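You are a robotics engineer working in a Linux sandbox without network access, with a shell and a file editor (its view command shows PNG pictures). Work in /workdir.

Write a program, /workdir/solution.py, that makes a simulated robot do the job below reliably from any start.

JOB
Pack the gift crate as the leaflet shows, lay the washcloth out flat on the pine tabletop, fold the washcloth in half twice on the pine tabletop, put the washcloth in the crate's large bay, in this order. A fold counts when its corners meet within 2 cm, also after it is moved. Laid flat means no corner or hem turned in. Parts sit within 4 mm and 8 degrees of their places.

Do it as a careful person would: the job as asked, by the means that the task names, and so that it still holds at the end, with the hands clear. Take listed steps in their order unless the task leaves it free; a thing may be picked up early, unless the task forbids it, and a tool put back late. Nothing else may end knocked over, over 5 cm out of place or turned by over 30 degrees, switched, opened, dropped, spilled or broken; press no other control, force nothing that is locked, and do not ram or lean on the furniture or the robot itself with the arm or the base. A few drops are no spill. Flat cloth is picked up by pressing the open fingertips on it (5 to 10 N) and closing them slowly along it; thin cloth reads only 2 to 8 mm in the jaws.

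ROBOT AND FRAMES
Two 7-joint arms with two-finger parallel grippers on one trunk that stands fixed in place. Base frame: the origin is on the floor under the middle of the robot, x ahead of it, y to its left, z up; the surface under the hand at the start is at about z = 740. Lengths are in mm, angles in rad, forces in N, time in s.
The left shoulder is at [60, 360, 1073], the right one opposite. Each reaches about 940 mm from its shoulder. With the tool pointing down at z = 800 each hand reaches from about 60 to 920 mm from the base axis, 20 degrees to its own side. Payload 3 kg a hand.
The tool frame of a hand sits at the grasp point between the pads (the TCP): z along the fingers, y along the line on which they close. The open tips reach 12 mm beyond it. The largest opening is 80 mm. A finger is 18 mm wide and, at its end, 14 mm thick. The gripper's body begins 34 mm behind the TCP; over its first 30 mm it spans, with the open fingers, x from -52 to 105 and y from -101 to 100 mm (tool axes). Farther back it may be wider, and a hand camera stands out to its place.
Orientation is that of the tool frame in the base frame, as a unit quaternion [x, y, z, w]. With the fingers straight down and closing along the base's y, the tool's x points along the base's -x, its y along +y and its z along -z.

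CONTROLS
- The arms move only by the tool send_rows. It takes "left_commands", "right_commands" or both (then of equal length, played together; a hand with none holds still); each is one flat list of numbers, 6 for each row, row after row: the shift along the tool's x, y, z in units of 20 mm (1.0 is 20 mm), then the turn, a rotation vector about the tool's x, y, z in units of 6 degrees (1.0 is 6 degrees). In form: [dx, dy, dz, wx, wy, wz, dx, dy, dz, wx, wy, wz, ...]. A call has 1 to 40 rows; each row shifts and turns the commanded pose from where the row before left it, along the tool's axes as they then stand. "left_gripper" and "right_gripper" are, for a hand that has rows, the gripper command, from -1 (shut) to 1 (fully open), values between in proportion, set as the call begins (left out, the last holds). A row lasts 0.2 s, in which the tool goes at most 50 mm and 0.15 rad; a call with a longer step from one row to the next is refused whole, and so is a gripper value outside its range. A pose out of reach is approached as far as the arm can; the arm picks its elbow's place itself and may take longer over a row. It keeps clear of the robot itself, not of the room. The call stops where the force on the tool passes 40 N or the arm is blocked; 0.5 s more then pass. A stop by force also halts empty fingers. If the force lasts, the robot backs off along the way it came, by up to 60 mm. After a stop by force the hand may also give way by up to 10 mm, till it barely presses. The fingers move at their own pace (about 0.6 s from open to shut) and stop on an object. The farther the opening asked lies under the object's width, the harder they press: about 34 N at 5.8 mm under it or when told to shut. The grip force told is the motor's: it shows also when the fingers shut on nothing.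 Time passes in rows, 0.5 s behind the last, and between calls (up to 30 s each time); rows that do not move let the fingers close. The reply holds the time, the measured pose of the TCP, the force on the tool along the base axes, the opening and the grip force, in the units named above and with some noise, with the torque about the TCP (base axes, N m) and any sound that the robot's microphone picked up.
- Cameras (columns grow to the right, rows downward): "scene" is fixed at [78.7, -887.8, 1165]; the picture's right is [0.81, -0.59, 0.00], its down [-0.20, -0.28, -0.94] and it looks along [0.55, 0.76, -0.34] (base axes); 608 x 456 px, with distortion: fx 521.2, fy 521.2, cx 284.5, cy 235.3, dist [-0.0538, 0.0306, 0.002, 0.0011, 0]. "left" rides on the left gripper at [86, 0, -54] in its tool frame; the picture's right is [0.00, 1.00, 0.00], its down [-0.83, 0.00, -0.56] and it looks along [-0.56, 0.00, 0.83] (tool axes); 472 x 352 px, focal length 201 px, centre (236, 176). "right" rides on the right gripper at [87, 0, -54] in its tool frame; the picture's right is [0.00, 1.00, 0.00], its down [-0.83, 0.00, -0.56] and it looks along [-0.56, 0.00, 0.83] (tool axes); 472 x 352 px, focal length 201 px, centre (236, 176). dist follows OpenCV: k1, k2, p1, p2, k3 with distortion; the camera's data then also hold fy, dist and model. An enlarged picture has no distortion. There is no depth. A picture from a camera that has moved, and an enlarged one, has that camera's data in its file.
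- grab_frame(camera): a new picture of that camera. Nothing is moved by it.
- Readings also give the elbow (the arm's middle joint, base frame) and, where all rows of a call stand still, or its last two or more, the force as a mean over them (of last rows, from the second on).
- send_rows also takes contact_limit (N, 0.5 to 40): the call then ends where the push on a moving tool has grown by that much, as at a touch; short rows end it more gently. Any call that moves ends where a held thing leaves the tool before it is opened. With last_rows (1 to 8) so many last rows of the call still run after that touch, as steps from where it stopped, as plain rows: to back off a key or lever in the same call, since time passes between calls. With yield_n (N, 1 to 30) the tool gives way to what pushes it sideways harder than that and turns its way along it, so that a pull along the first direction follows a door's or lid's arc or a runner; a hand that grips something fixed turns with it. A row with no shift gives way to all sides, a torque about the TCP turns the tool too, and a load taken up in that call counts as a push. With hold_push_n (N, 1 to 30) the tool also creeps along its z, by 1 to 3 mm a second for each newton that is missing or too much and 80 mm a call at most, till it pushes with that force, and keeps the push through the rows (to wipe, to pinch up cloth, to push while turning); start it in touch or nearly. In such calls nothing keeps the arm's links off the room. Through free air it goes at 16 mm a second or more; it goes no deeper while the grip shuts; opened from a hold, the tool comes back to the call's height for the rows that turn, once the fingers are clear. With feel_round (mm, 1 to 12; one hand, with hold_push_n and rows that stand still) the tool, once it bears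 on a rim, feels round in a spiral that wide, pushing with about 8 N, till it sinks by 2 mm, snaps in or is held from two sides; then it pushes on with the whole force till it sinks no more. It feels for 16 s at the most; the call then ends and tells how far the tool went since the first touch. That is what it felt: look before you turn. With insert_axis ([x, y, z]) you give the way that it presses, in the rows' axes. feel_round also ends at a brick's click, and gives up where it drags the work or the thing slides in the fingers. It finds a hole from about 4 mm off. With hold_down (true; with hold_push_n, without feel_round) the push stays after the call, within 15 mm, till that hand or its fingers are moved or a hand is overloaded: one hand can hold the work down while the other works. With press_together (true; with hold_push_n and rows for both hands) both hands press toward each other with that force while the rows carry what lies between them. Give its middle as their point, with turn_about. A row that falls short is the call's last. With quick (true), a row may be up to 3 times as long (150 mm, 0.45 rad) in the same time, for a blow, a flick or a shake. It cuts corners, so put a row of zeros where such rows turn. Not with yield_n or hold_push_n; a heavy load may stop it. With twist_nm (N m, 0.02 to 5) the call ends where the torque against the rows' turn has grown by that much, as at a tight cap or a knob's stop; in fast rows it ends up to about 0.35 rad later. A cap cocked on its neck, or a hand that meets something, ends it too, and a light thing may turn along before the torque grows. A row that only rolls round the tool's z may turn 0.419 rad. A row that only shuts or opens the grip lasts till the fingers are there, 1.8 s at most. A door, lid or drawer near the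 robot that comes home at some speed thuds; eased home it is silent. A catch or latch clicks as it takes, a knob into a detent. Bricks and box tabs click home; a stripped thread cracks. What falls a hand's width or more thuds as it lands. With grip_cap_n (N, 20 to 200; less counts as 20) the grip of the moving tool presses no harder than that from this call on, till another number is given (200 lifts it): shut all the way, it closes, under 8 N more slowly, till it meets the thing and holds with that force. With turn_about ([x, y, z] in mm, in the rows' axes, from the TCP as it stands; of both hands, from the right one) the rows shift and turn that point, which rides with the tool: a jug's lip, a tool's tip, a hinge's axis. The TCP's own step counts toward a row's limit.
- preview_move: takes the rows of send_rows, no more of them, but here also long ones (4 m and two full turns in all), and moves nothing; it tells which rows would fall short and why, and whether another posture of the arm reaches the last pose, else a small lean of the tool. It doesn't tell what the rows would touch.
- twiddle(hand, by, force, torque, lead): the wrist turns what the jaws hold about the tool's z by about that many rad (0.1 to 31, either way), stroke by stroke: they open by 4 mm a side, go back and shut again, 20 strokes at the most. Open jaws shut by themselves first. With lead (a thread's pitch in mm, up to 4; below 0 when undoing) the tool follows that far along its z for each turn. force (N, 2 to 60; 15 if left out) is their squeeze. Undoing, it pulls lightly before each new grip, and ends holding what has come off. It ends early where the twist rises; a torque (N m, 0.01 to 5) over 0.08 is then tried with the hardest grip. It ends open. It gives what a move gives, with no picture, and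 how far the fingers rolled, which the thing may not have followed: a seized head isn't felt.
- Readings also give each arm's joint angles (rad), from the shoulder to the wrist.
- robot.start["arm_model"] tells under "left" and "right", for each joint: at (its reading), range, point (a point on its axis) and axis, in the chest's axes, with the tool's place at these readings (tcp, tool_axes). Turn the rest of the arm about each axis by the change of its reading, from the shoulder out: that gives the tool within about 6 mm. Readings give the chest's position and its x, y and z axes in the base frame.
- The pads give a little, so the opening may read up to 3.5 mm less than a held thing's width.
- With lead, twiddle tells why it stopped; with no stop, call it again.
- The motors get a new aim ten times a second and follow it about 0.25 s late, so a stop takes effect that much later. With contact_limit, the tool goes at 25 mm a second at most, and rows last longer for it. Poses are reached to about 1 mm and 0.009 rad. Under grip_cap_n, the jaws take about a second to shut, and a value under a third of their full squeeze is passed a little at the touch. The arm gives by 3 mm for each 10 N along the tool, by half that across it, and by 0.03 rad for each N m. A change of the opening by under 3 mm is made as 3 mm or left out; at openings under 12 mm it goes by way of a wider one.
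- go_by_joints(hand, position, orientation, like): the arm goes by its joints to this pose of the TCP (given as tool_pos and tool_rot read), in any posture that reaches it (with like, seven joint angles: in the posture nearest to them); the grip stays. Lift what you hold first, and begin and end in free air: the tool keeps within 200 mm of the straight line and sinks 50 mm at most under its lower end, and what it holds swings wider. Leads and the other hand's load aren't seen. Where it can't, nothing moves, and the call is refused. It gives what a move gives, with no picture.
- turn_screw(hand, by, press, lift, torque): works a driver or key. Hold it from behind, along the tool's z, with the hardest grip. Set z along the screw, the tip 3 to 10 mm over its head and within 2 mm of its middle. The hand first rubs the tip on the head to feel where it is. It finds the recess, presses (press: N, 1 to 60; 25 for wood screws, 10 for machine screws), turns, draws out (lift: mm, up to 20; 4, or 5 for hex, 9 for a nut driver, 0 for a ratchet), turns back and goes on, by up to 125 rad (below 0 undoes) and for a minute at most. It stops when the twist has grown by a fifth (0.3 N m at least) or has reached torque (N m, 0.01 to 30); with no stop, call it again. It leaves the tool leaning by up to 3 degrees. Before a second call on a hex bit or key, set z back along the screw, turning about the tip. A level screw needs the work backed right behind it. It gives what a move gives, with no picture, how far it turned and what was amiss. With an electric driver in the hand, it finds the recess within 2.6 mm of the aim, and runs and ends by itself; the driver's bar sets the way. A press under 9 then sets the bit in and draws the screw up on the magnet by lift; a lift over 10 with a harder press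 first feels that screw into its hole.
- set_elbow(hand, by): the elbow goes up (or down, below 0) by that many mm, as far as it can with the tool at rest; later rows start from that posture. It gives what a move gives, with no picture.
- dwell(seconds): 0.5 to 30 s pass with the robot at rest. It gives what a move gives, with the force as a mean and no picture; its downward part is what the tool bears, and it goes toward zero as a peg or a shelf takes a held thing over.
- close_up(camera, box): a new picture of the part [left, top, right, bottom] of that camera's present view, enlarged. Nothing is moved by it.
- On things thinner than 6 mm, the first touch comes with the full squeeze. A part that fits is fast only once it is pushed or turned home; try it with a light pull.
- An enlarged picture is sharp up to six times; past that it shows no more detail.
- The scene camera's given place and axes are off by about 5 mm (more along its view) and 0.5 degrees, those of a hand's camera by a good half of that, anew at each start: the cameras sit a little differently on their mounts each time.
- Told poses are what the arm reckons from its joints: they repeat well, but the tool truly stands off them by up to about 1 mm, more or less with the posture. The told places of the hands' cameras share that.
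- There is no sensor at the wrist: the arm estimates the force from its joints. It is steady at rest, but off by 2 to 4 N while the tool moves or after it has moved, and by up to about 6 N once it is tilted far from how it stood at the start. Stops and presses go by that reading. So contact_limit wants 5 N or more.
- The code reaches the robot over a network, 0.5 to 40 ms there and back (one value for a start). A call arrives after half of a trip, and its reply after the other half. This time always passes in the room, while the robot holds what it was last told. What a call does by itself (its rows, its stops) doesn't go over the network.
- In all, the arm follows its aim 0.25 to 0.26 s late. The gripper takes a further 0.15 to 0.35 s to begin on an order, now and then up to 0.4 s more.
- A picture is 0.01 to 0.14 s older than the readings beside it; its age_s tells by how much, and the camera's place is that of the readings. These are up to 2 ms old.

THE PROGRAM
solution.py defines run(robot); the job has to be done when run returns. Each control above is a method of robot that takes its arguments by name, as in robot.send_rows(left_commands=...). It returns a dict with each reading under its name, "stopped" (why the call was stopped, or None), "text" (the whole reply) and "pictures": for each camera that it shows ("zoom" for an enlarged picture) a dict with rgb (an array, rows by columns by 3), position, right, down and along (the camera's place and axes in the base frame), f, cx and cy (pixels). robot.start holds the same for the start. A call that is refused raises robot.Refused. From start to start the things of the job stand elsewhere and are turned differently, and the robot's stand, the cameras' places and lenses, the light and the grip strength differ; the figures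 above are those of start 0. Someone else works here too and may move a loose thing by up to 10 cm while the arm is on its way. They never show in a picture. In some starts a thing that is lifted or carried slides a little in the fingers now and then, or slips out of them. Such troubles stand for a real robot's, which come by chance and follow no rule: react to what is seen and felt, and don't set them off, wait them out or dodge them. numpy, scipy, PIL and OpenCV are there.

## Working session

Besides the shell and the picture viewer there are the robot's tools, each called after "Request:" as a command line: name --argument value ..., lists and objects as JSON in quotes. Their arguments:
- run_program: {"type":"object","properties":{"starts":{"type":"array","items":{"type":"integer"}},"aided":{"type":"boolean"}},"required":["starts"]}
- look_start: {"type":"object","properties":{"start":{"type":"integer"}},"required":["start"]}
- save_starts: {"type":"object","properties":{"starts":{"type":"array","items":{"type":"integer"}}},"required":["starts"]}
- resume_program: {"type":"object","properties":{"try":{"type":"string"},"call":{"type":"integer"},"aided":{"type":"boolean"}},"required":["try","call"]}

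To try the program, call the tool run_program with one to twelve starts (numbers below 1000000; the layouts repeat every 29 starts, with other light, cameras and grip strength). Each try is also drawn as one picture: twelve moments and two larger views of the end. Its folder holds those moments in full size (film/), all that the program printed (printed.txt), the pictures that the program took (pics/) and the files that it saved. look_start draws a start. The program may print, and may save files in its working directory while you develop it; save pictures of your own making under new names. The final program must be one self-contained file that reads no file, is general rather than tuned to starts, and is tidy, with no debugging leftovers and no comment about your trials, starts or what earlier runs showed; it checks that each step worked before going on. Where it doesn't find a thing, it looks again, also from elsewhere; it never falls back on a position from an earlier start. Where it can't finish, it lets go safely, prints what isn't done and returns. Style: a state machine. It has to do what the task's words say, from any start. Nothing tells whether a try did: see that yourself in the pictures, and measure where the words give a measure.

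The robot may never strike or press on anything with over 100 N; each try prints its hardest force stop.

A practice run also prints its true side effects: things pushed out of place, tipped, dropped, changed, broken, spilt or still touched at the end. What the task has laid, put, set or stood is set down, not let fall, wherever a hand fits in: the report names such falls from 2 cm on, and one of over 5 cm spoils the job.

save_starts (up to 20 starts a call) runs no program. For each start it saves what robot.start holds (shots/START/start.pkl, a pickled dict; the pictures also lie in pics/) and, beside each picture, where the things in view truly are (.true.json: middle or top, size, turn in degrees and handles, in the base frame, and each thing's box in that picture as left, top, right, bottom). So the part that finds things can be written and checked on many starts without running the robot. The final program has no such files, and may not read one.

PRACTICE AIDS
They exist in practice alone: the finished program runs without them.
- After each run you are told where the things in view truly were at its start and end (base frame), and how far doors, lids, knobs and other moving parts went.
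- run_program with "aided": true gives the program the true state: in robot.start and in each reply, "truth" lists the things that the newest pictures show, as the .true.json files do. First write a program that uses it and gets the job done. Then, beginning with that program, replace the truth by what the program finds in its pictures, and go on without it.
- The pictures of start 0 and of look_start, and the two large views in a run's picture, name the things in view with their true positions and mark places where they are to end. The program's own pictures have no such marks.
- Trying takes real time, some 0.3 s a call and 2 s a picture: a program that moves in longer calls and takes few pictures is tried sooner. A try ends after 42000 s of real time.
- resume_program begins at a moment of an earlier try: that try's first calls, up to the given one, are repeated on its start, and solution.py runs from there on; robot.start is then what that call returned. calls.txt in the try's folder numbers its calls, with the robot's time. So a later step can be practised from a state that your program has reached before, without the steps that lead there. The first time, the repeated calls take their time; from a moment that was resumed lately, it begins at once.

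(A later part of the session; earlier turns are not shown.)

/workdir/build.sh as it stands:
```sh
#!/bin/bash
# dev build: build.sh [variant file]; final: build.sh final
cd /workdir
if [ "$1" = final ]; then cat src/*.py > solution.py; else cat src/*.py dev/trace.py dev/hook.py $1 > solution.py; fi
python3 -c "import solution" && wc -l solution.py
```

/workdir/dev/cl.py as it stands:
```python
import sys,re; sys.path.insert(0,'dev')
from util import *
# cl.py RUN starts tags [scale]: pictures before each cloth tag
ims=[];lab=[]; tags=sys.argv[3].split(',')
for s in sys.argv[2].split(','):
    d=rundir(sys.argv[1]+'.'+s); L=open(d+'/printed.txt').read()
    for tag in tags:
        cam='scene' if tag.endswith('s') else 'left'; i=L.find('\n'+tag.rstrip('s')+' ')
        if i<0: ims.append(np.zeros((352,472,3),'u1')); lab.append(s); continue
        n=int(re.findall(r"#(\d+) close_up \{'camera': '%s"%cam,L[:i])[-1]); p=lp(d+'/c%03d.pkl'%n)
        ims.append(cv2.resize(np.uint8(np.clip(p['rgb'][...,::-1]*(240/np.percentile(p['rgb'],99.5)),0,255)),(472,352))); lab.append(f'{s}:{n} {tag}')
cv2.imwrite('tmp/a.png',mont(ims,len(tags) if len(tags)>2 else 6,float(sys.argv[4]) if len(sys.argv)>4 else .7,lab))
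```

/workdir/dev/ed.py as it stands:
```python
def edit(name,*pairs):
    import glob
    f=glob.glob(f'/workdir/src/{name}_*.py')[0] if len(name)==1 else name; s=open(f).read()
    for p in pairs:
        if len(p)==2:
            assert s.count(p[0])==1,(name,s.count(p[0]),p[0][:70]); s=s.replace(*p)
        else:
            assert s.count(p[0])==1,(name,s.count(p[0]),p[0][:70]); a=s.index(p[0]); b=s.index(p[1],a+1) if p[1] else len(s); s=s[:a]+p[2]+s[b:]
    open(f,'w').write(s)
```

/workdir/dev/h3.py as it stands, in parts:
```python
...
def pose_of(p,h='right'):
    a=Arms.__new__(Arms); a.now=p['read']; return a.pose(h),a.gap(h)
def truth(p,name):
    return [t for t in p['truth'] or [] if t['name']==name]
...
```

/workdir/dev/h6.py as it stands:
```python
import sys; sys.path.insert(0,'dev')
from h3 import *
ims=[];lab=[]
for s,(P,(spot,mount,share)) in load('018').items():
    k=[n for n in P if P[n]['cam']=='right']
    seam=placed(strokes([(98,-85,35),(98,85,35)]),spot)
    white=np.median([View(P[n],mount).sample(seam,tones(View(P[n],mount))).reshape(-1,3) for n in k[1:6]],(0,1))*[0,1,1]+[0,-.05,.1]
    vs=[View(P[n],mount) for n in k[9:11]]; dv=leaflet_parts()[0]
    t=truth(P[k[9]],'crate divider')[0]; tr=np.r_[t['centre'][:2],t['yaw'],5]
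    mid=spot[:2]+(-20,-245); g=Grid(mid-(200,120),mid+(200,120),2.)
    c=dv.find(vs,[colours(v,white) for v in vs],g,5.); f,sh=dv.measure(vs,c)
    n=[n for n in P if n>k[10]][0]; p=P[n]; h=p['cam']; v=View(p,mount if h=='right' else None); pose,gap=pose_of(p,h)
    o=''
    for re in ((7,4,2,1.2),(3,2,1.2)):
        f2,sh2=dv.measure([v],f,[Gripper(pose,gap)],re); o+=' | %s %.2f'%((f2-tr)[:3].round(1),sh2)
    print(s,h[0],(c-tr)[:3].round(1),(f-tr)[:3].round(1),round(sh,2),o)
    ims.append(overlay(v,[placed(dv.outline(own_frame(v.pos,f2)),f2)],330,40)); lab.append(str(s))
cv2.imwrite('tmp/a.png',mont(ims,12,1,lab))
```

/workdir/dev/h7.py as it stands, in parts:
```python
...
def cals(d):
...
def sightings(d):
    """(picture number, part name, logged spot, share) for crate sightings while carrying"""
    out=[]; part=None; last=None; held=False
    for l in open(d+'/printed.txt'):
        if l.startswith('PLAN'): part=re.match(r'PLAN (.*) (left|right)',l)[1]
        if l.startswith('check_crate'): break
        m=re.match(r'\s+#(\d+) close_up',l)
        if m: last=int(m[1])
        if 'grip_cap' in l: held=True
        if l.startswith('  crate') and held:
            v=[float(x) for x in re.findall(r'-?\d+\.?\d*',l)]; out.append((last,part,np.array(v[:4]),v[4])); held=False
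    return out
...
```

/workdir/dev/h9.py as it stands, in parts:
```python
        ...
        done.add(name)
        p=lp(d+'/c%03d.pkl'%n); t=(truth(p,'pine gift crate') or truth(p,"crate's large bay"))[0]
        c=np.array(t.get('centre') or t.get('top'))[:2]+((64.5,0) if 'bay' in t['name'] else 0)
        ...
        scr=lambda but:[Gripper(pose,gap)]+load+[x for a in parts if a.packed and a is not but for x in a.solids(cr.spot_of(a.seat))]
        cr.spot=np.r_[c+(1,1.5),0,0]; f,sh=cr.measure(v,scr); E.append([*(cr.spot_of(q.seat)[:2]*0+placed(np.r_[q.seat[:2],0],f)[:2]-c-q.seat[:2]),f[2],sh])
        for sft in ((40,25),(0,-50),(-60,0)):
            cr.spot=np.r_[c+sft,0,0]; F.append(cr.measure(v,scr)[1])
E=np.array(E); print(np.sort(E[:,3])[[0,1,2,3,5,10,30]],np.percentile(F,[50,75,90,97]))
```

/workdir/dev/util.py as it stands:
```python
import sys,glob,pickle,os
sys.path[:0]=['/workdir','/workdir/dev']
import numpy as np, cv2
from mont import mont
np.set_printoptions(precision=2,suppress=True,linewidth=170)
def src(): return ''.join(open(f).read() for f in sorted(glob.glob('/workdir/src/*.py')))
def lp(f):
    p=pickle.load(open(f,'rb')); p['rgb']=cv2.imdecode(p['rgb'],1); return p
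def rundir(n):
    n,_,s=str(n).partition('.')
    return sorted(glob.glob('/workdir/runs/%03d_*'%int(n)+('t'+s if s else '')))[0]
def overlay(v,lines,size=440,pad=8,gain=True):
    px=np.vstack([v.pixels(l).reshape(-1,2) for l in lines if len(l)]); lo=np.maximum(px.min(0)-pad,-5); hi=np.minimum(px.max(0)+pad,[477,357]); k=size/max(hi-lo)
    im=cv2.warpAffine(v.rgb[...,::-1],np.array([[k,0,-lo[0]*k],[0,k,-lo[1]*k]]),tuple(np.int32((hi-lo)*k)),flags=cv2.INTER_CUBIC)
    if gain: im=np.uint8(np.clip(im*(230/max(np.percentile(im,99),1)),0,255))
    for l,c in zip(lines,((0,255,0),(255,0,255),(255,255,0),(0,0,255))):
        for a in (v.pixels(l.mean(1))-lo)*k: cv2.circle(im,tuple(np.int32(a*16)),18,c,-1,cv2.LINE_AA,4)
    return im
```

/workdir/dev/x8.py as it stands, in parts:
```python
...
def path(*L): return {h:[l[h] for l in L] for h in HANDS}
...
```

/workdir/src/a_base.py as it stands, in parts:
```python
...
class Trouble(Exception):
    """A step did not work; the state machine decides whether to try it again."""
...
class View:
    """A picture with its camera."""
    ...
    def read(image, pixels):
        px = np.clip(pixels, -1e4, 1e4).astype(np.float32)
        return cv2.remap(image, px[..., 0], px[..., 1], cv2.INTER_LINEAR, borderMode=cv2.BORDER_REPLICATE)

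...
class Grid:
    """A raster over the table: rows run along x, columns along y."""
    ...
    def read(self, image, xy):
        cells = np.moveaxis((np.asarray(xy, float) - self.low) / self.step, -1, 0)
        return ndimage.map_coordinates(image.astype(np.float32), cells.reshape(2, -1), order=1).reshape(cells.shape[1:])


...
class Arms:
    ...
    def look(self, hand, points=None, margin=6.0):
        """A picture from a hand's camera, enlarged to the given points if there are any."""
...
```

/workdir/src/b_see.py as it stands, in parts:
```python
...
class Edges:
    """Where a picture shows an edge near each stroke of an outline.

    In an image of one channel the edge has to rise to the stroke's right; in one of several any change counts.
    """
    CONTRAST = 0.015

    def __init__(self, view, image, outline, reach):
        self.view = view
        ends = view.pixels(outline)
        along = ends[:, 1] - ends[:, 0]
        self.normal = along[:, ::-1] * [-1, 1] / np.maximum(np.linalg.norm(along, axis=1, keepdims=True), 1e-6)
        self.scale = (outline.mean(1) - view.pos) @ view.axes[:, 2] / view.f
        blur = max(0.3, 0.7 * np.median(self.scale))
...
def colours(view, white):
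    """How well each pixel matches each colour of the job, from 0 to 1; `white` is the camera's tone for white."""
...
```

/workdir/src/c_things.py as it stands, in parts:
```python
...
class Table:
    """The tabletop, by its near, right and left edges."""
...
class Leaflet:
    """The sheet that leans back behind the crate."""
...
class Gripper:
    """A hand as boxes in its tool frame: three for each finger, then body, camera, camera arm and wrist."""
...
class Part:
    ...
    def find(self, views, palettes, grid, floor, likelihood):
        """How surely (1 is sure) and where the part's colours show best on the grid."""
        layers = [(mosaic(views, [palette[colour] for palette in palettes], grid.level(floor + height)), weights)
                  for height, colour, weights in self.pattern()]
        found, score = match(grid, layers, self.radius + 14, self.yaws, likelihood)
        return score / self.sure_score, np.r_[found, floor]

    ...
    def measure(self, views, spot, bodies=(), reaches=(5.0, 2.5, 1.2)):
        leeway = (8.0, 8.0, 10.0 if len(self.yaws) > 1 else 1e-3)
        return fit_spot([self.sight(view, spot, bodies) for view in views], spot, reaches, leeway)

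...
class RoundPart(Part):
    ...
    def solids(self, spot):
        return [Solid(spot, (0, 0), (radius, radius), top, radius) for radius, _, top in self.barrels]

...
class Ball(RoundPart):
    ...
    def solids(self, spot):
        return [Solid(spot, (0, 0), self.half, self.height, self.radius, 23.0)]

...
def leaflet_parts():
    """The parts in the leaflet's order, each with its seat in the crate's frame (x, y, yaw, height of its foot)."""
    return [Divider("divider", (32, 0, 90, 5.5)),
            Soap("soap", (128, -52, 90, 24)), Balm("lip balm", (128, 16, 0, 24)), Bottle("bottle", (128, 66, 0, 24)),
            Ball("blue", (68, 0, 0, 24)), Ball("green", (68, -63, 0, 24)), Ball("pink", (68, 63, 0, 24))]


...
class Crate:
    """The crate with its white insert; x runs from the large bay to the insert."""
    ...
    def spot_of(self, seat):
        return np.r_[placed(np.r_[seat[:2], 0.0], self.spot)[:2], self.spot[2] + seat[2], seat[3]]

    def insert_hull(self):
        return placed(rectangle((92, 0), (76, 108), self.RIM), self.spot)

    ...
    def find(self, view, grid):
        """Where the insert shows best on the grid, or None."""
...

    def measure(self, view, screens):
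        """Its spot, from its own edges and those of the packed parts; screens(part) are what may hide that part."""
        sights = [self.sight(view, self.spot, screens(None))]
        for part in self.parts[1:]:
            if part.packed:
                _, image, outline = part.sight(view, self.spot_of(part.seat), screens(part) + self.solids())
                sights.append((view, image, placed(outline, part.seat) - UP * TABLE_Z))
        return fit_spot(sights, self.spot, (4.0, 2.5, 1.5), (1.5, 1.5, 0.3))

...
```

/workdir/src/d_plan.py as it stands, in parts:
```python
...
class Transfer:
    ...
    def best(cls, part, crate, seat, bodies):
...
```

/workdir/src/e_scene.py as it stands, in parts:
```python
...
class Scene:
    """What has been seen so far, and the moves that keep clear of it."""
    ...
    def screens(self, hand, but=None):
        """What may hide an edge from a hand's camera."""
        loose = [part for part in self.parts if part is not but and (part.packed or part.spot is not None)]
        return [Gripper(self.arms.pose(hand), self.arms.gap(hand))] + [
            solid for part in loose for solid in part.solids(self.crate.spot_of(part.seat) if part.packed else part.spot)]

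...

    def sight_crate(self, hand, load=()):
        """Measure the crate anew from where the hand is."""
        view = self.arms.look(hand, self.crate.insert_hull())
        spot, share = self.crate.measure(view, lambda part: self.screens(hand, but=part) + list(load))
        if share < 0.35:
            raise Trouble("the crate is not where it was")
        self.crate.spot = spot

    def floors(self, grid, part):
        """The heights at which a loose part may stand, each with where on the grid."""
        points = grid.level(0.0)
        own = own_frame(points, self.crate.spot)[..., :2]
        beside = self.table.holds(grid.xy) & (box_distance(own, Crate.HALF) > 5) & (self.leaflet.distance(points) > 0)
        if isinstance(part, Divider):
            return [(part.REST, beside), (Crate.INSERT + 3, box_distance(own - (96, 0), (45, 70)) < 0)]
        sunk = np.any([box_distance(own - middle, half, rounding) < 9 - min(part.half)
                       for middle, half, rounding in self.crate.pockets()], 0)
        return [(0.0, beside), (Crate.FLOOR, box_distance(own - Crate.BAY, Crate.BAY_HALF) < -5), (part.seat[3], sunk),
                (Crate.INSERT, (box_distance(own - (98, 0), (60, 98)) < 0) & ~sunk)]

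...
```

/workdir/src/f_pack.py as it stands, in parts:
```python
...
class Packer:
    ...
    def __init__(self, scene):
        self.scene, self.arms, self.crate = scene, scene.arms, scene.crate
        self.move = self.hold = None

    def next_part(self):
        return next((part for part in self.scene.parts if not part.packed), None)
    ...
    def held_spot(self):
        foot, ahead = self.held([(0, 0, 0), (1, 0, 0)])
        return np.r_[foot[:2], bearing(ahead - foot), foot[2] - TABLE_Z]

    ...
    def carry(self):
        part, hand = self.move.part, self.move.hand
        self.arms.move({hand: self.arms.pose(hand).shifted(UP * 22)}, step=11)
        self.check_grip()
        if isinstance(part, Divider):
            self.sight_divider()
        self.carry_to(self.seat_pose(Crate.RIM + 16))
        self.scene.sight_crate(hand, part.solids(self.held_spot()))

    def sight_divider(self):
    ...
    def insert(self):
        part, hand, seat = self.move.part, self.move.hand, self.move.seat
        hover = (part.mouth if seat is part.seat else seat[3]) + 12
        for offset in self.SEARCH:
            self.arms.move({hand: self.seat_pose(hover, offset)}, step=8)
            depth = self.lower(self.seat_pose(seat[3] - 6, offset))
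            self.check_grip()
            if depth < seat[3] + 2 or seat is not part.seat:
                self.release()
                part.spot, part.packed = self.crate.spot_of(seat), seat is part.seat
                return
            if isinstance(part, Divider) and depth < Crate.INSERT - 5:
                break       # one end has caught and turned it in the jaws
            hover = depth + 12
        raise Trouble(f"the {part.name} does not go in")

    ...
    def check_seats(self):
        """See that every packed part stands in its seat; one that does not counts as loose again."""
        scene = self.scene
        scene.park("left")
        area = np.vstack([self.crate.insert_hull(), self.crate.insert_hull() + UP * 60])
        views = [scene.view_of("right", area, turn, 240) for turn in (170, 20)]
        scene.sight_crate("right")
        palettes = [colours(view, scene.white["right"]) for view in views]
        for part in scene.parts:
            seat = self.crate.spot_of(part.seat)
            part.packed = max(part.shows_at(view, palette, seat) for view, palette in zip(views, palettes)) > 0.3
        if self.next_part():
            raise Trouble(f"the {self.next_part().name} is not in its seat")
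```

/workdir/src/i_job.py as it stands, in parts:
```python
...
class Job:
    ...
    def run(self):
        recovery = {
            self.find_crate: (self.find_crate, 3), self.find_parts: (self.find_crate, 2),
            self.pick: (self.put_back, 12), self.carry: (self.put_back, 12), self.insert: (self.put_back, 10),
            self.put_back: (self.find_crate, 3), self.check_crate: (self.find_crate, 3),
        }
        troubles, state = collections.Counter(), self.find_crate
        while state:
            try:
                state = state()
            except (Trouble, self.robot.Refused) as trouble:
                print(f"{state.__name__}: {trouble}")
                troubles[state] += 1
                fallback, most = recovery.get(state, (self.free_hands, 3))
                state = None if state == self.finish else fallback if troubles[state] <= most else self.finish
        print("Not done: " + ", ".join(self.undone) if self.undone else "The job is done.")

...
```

```bash
cd /workdir && python3 - <<'E'
import sys; sys.path.insert(0,'dev')
from ed import edit
edit('b',("CONTRAST = 0.015","CONTRAST = 0.025"))
edit('c',("def measure(self, view, screens):","def measure(self, view, screens, reach):"),("(4.0, 2.5, 1.5), (1.5, 1.5, 0.3))","(reach, 0.6 * reach, 1.5), np.multiply((0.4, 0.4, 0.08), reach))"))
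edit('e',("    def sight_crate","    def floors",'''    def sight_crate(self, hand, reach=4.0, load=()):
        """Measure the crate anew from where the hand is; returns whether it stands within `reach` of where it stood."""
        view = self.arms.look(hand, self.crate.insert_hull())
        spot, share = self.crate.measure(view, lambda part: self.screens(hand, but=part) + list(load), reach)
        if share > 0.45:
            self.crate.spot = spot
        return share > 0.45

'''))
edit('f',("        self.scene.sight_crate(hand, part.solids(self.held_spot()))\n","""        if not self.scene.sight_crate(hand, load=part.solids(self.held_spot())) and part is not self.doubted:
            self.doubted = part
            raise Trouble("the crate does not show where it was")
"""),
("        self.move = self.hold = None\n","        self.move = self.hold = None\n        self.doubted = None     # the part for whose sake the crate was last looked for anew\n"),
("if depth < seat[3] + 2 or seat is not part.seat:","if depth < seat[3] - 4:\n                break       # nothing is under it\n            if depth < seat[3] + (2 if seat is part.seat else 8):"),
("""        scene.sight_crate("right")
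""","""        scene.sight_crate("right", 7.0)
"""))
edit('i',("""            scene.sight_crate("right")
""","""            if not scene.sight_crate("right", 7.0):
                raise Trouble("the crate does not show clearly")
"""))
edit('dev/h9.py',("f,sh=cr.measure(v,scr)","f,sh=cr.measure(v,scr,4.)"),("cr.measure(v,scr)[1]","cr.measure(v,scr,4.)[1]"))
edit('dev/h6.py',("c=dv.find(vs,[colours(v,white) for v in vs],g,5.)","c=dv.find(vs,[colours(v,white) for v in vs],g,5.,1)[1]"))
E
python3 dev/h6.py | cut -c1-90 | awk '{print $1,$NF,$(NF-1),$(NF-2)}' | tr '\n' ';'; python3 dev/h5.py | tail -7 | sed 's/mean.*min share//'; cat > dev/h10.py <<'E'
import sys,re; sys.path.insert(0,'dev')
from h7 import *
for s,pics,name,cs in ((58,(303,305,307,309),'divider',(556,-75)),(112,(428,430),'bottle',(706,75))):
    d=f'runs/019_start{s}'; mount,white=cals(d)['right']; S=Scene(None); S.crate.spot=np.r_[cs,0.,0]; S.table=Table(cs[0]-210,cs[1]-366,cs[1]+495); S.leaflet=Leaflet(cs[0]+180,cs[1]+83)
    for part in S.parts:
        if part.name==name: break
        part.packed=True
    for k in range(0,len(pics),2):
        vs=[View(lp(d+'/c%03d.pkl'%n),mount) for n in pics[k:k+2]]; pal=[colours(v,white) for v in vs]; mid=np.add(cs,(-20,-245*(k==0))); g=Grid(mid-(290,200),mid+(290,200),2.)
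        for fl,al in S.floors(g,part):
            sc,sp=part.find(vs,pal,g,fl,al); print(s,k,fl,round(sc,2),sp,part.measure(vs,sp))
# coarse find with a full crate
for s in (101,102,108,94):
    d=f'runs/019_start{s}'; mount,white=cals(d)['right']; L=open(d+'/printed.txt').read(); L=L[L.index('check_crate:'):]
    n=int(re.search(r"#(\d+) grab_frame \{'camera': 'right",L)[1]); p=lp(d+'/c%03d.pkl'%n); q=lp(d+'/c%03d.pkl'%(n+4)); cr=Crate(leaflet_parts())
    for a in cr.parts: a.packed=True
    cr.spot=cr.find(View(p,mount),Grid((330,-480),(960,380),2.)); print(s,cr.spot,truth(p,"crate's large bay")[0].get('top'))
    if cr.spot is not None:
        scr=lambda but:[Gripper(*pose_of(q))]+[x for a in cr.parts if a is not but for x in a.solids(cr.spot_of(a.seat))]
        print('  ',cr.measure(View(q,mount),scr,7.))
E
python3 dev/h10.py
```

```text
101 0 -0.4] -0.4;102 0.72 1.2] 0.1;104 1 ] -0.;108 0 -0.3] -0.1;109 0.96 0.2] 2.5;112 0.96 0.1] 1.5;113 0 0.5] -0.5;115 0 -0.1] -1.;58 0. -0.1] -1.;88 0. 0.9] -0.3;90 0.96 0.2] 1.;94 0.9 -0.5] -1.3;divider 19  [0.39 0.53 0.67] min shows [1. 1. 1.]
soap 9  [0.61 0.82 0.83] min shows [1. 1. 1.]
lip balm 4  [0.71 0.77 0.81] min shows [1. 1. 1.]
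bottle 4  [0.6  0.64 0.69] min shows [0.65 0.65 0.66]
blue ball 4  [0.69 0.72 0.78] min shows [0.85 0.99 1.  ]
green ball 4  [0.61 0.64 0.67] min shows [1. 1. 1.]
pink ball 4  [0.69 0.72 0.81] min shows [0.91 0.99 0.99]
58 0 5.0 0.68 [ 576. -242.   -3.    5.] (array([ 578.49, -242.29,   -4.08,    5.  ]), np.float64(0.09701492537313433))
58 0 38.0 0.01 [ 616. -144.   42.   38.] (array([ 617.92, -146.14,   40.7 ,   38.  ]), np.float64(0.1836734693877551))
58 2 5.0 1.24 [ 522. -221.   -3.    5.] (array([ 521.57, -219.53,   -1.81,    5.  ]), np.float64(0.14285714285714285))
58 2 38.0 1.43 [652. -43. -90.  38.] (array([656.24, -44.78, -90.18,  38.  ]), np.float64(0.6044776119402985))
112 0 0.0 0.72 [ 882. -276.    0.    0.] (array([ 886.55, -275.77,   -0.  ,    0.  ]), np.float64(0.14414414414414414))
112 0 5.0 0.17 [728. -16.   0.   5.] (array([729.85, -18.85,  -0.  ,   5.  ]), np.float64(0.20512820512820512))
112 0 24.0 0.0 [768.   4.   0.  24.] (array([764.01,   1.16,  -0.  ,  24.  ]), np.float64(0.1858974358974359))
112 0 35.0 0.57 [838. -22.   0.  35.] (array([837.74, -20.69,  -0.  ,  35.  ]), np.float64(0.16666666666666666))
101 [702. -24.   0.   0.] [640.0, -24.0, 745.0]
   (array([703.83, -25.12,   0.5 ,   0.  ]), np.float64(0.6887417218543046))
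102 [702.  76.   0.   0.] [638.0, 76.0, 745.0]
   (array([701.95,  75.33,  -0.21,   0.  ]), np.float64(0.6366906474820144))
108 [704. -24.   0.   0.] [640.0, -25.0, 745.0]
   (array([703.33, -24.32,   0.56,   0.  ]), np.float64(0.695364238410596))
94 [606.  22.   0.   0.] [542.0, 24.0, 745.0]
   (array([607.12,  22.96,  -0.47,   0.  ]), np.float64(0.7184466019417476))
```

```bash
cd /workdir && python3 dev/h8.py | sed 's/score.*share/share/' ; python3 - <<'E'
import sys; sys.path.insert(0,'dev')
from ed import edit
edit('e',("""                        best[part] = score, part.measure(views, spot)[0]
""","""                        spot, share = part.measure(views, spot)
                        best[part] = max(best[part], (min(score, share / 0.3), spot), key=lambda found: found[0])
"""))
E
./build.sh; sed -n 1,60p dev/dry.py | cut -c1-200
```

```text
divider share 0.6 0.21 shows 1.0 1.0
soap share 0.5 0.23 shows 0.6 0.38
lip balm share 0.41 0.25 shows 0.5 0.5
bottle share 0.33 0.16 shows 0.46 0.42
blue ball share 0.43 0.18 shows 0.9 0.0
green ball share 0.43 0.22 shows 0.99 0.0
pink ball share 0.47 0.28 shows 0.89 0.0
1894 solution.py
# dry run with a kinematic stand-in and mocked perception
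import sys; sys.path.insert(0,'dev')
from util import *
from tr import truth
import time
exec(src())
NAME={'divider':'crate divider','soap':'guest soap','lip balm':'lip balm','bottle':'bubble bath bottle'}
class R:
    class Refused(Exception): pass
    def __init__(s,n): s.start=pickle.load(open(f'shots/{n}/start.pkl','rb')); s.now=dict(s.start); s.poly=None; s.t=0; s.low=set()
    def send_rows(s,**k):
        n=dict(s.now)
        for h in HANDS:
            if h+'_commands' in k:
                q=J.arms.pose(h); p=q.pos; r=Rotation.from_matrix(q.rot); rows=np.reshape(k[h+'_commands'],(-1,6))
                for row in rows:
                    p=p+r.apply(row[:3]*20); r=r*Rotation.from_rotvec(np.radians(row[3:]*6)); q=Pose.from_matrix(p,r.as_matrix(),q.yaw)
                if reach_left(h,q)<-8: s.low.add('%s%s l%s %d'%(h[0],np.int32(p),np.int32(q.lean),reach_left(h,q)))
                n[h+'_tool_pos']=p.tolist(); n[h+'_tool_rot']=r.as_quat().tolist(); n[h+'_joint angles']=[0]*6+[np.radians(q.yaw-bearing(p-SHOULDER[h]))*(1 if h=='left' else -1)]
                g=k.get(h+'_gripper')
                if g is not None: n[h+'_finger_gap']=(g+1)*40 if g>-1 else (J.packer.move.width if J.packer.next_part() else 10)
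        s.t+=len(rows)*.2+.5; n['stopped']=None; n['text']=''; s.now=n; return n
    def grab_frame(s,camera,box=None):
        v=J.arms.camera_at(camera,J.arms.pose(camera)); im=np.full((352,472,3),(200,160,100),np.uint8); c=v.centre+.5; f=v.f
        if box: z=min(472/(box[2]-box[0]),352/(box[3]-box[1])); f*=z; c=(c-np.add(box[:2],box[2:])/2)*z+[236,176]
        p=dict(rgb=im,f=f,cx=c[0],cy=c[1],position=v.told_pos,**dict(zip(('right','down','along'),v.told_axes.T)))
        if s.poly is not None: cv2.fillPoly(im,[np.int32(np.clip(View(p).pixels([at(q,3) for q in s.poly]),-1e4,1e4)*16)],(130,100,170),cv2.LINE_AA,4)
        return {'pictures':{camera:p,'zoom':p}}
    close_up=grab_frame
def after(cls,name,fn):
    f=getattr(cls,name)
    def g(s,*a,**k): r=f(s,*a,**k); fn(s,*a,**k); return r
    setattr(cls,name,g)
def setp(c,h): rb.poly=rectangle(c,h,0)[:,:2]
midp=lambda s:(s.arms.pose('left').pos+s.arms.pose('right').pos)[:2]/2
f0=Folder.release_both
def rel(s,*a):
    flat='lay the washcloth flat' in J.undone; setp(midp(s)-[125 if flat else 65,0],(148 if flat else 74,148)); f0(s,*a)
Folder.release_both=rel
def sl(s,a,b,yaw=0,turn=0,gap=80,height=0):
    if gap<10 and len(rb.poly)>4: rb.poly[0]=np.array(b)+26*heading(-115); rb.poly=rb.poly[[0,3,4]]
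    else: rb.poly=(rb.poly-a)@about_z(turn)[:2,:2].T+b
after(Cloth,'slide',sl)
after(Folder,'fold_twice',lambda s,*a:setp(rb.poly.mean(0)-[0,74],(74,74)))
after(Folder,'stow',lambda s,*a:setp(c-[64.5,0],(74,74)))
Crate.find=lambda s,*a:np.r_[c,0,0]; Crate.measure=lambda s,*a:(np.r_[c,0,0],1); Crate.calibrate=lambda s,*a:(np.r_[c,0,0],np.zeros(6),1)
Part.find=lambda s,*a,**k:SP[s.name]; Part.measure=lambda s,v,spot,*a:(spot,1); Part.shows_at=lambda *a:1; Divider.end_offset=lambda *a:np.zeros(2)
def fb(s,v): s.table=Table(c[0]-208,c[1]-365,c[1]+495); s.leaflet=Leaflet(c[0]+180,c[1]+85)
Scene.find_bounds=fb; after(Scene,'calibrate',lambda s,h:s.white.__setitem__(h,np.zeros(3)))
_e=Scene.sight_left_edge
def se(s): _e(s); fb(s,0)
Scene.sight_left_edge=se
for n in map(int,sys.argv[1:]):
    T=truth(n); g=lambda n:[t for t in T if t['name']==n]; c=np.array(g("crate's large bay")[0]['top'][:2])+[64.5,0]; balls=g('gift ball'); SP={}
    for p in leaflet_parts():
        t=g(NAME[p.name])[0] if p.name in NAME else balls.pop(); SP[p.name]=np.r_[t['centre'][:2],t['yaw'],t['foot_top_z'][0]-740]
    rb=R(n); o=np.array(g('washcloth')[0]['own_corners'])[:,:2]; rb.poly=np.array([o[2],o[2]+[55,55],o[3]-[15,70],o[3],o[0]-[60,-20],o[1]])
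    J=Job(rb); t0=time.process_time(); print(n,c+[92,65],end=' '); J.run(); print('   t%.0f cpu%.0f'%(rb.t,time.process_time()-t0),' | '.join(rb.low))
```

```bash
cd /workdir && sed -i 's/Part.find=lambda s,\*a,\*\*k:SP\[s.name\]/Part.find=lambda s,*a,**k:(1.2,SP[s.name])/' dev/dry.py && timeout 550 python3 dev/dry.py 1 15 2>&1 | tail -6 | cut -c1-200
./build.sh; python3 -c "print([(n,n%29) for n in (117,118,121,122,124,125,126,127,128,129,131,141)])"
```

```text
insert: the divider does not go in
insert: the divider does not go in
insert: the divider does not go in
insert: the divider does not go in
Not done: pack the crate, lay the washcloth flat, fold it once, fold it twice, put it in the bay
   t479 cpu20 
1894 solution.py
[(117, 1), (118, 2), (121, 5), (122, 6), (124, 8), (125, 9), (126, 10), (127, 11), (128, 12), (129, 13), (131, 15), (141, 25)]
```

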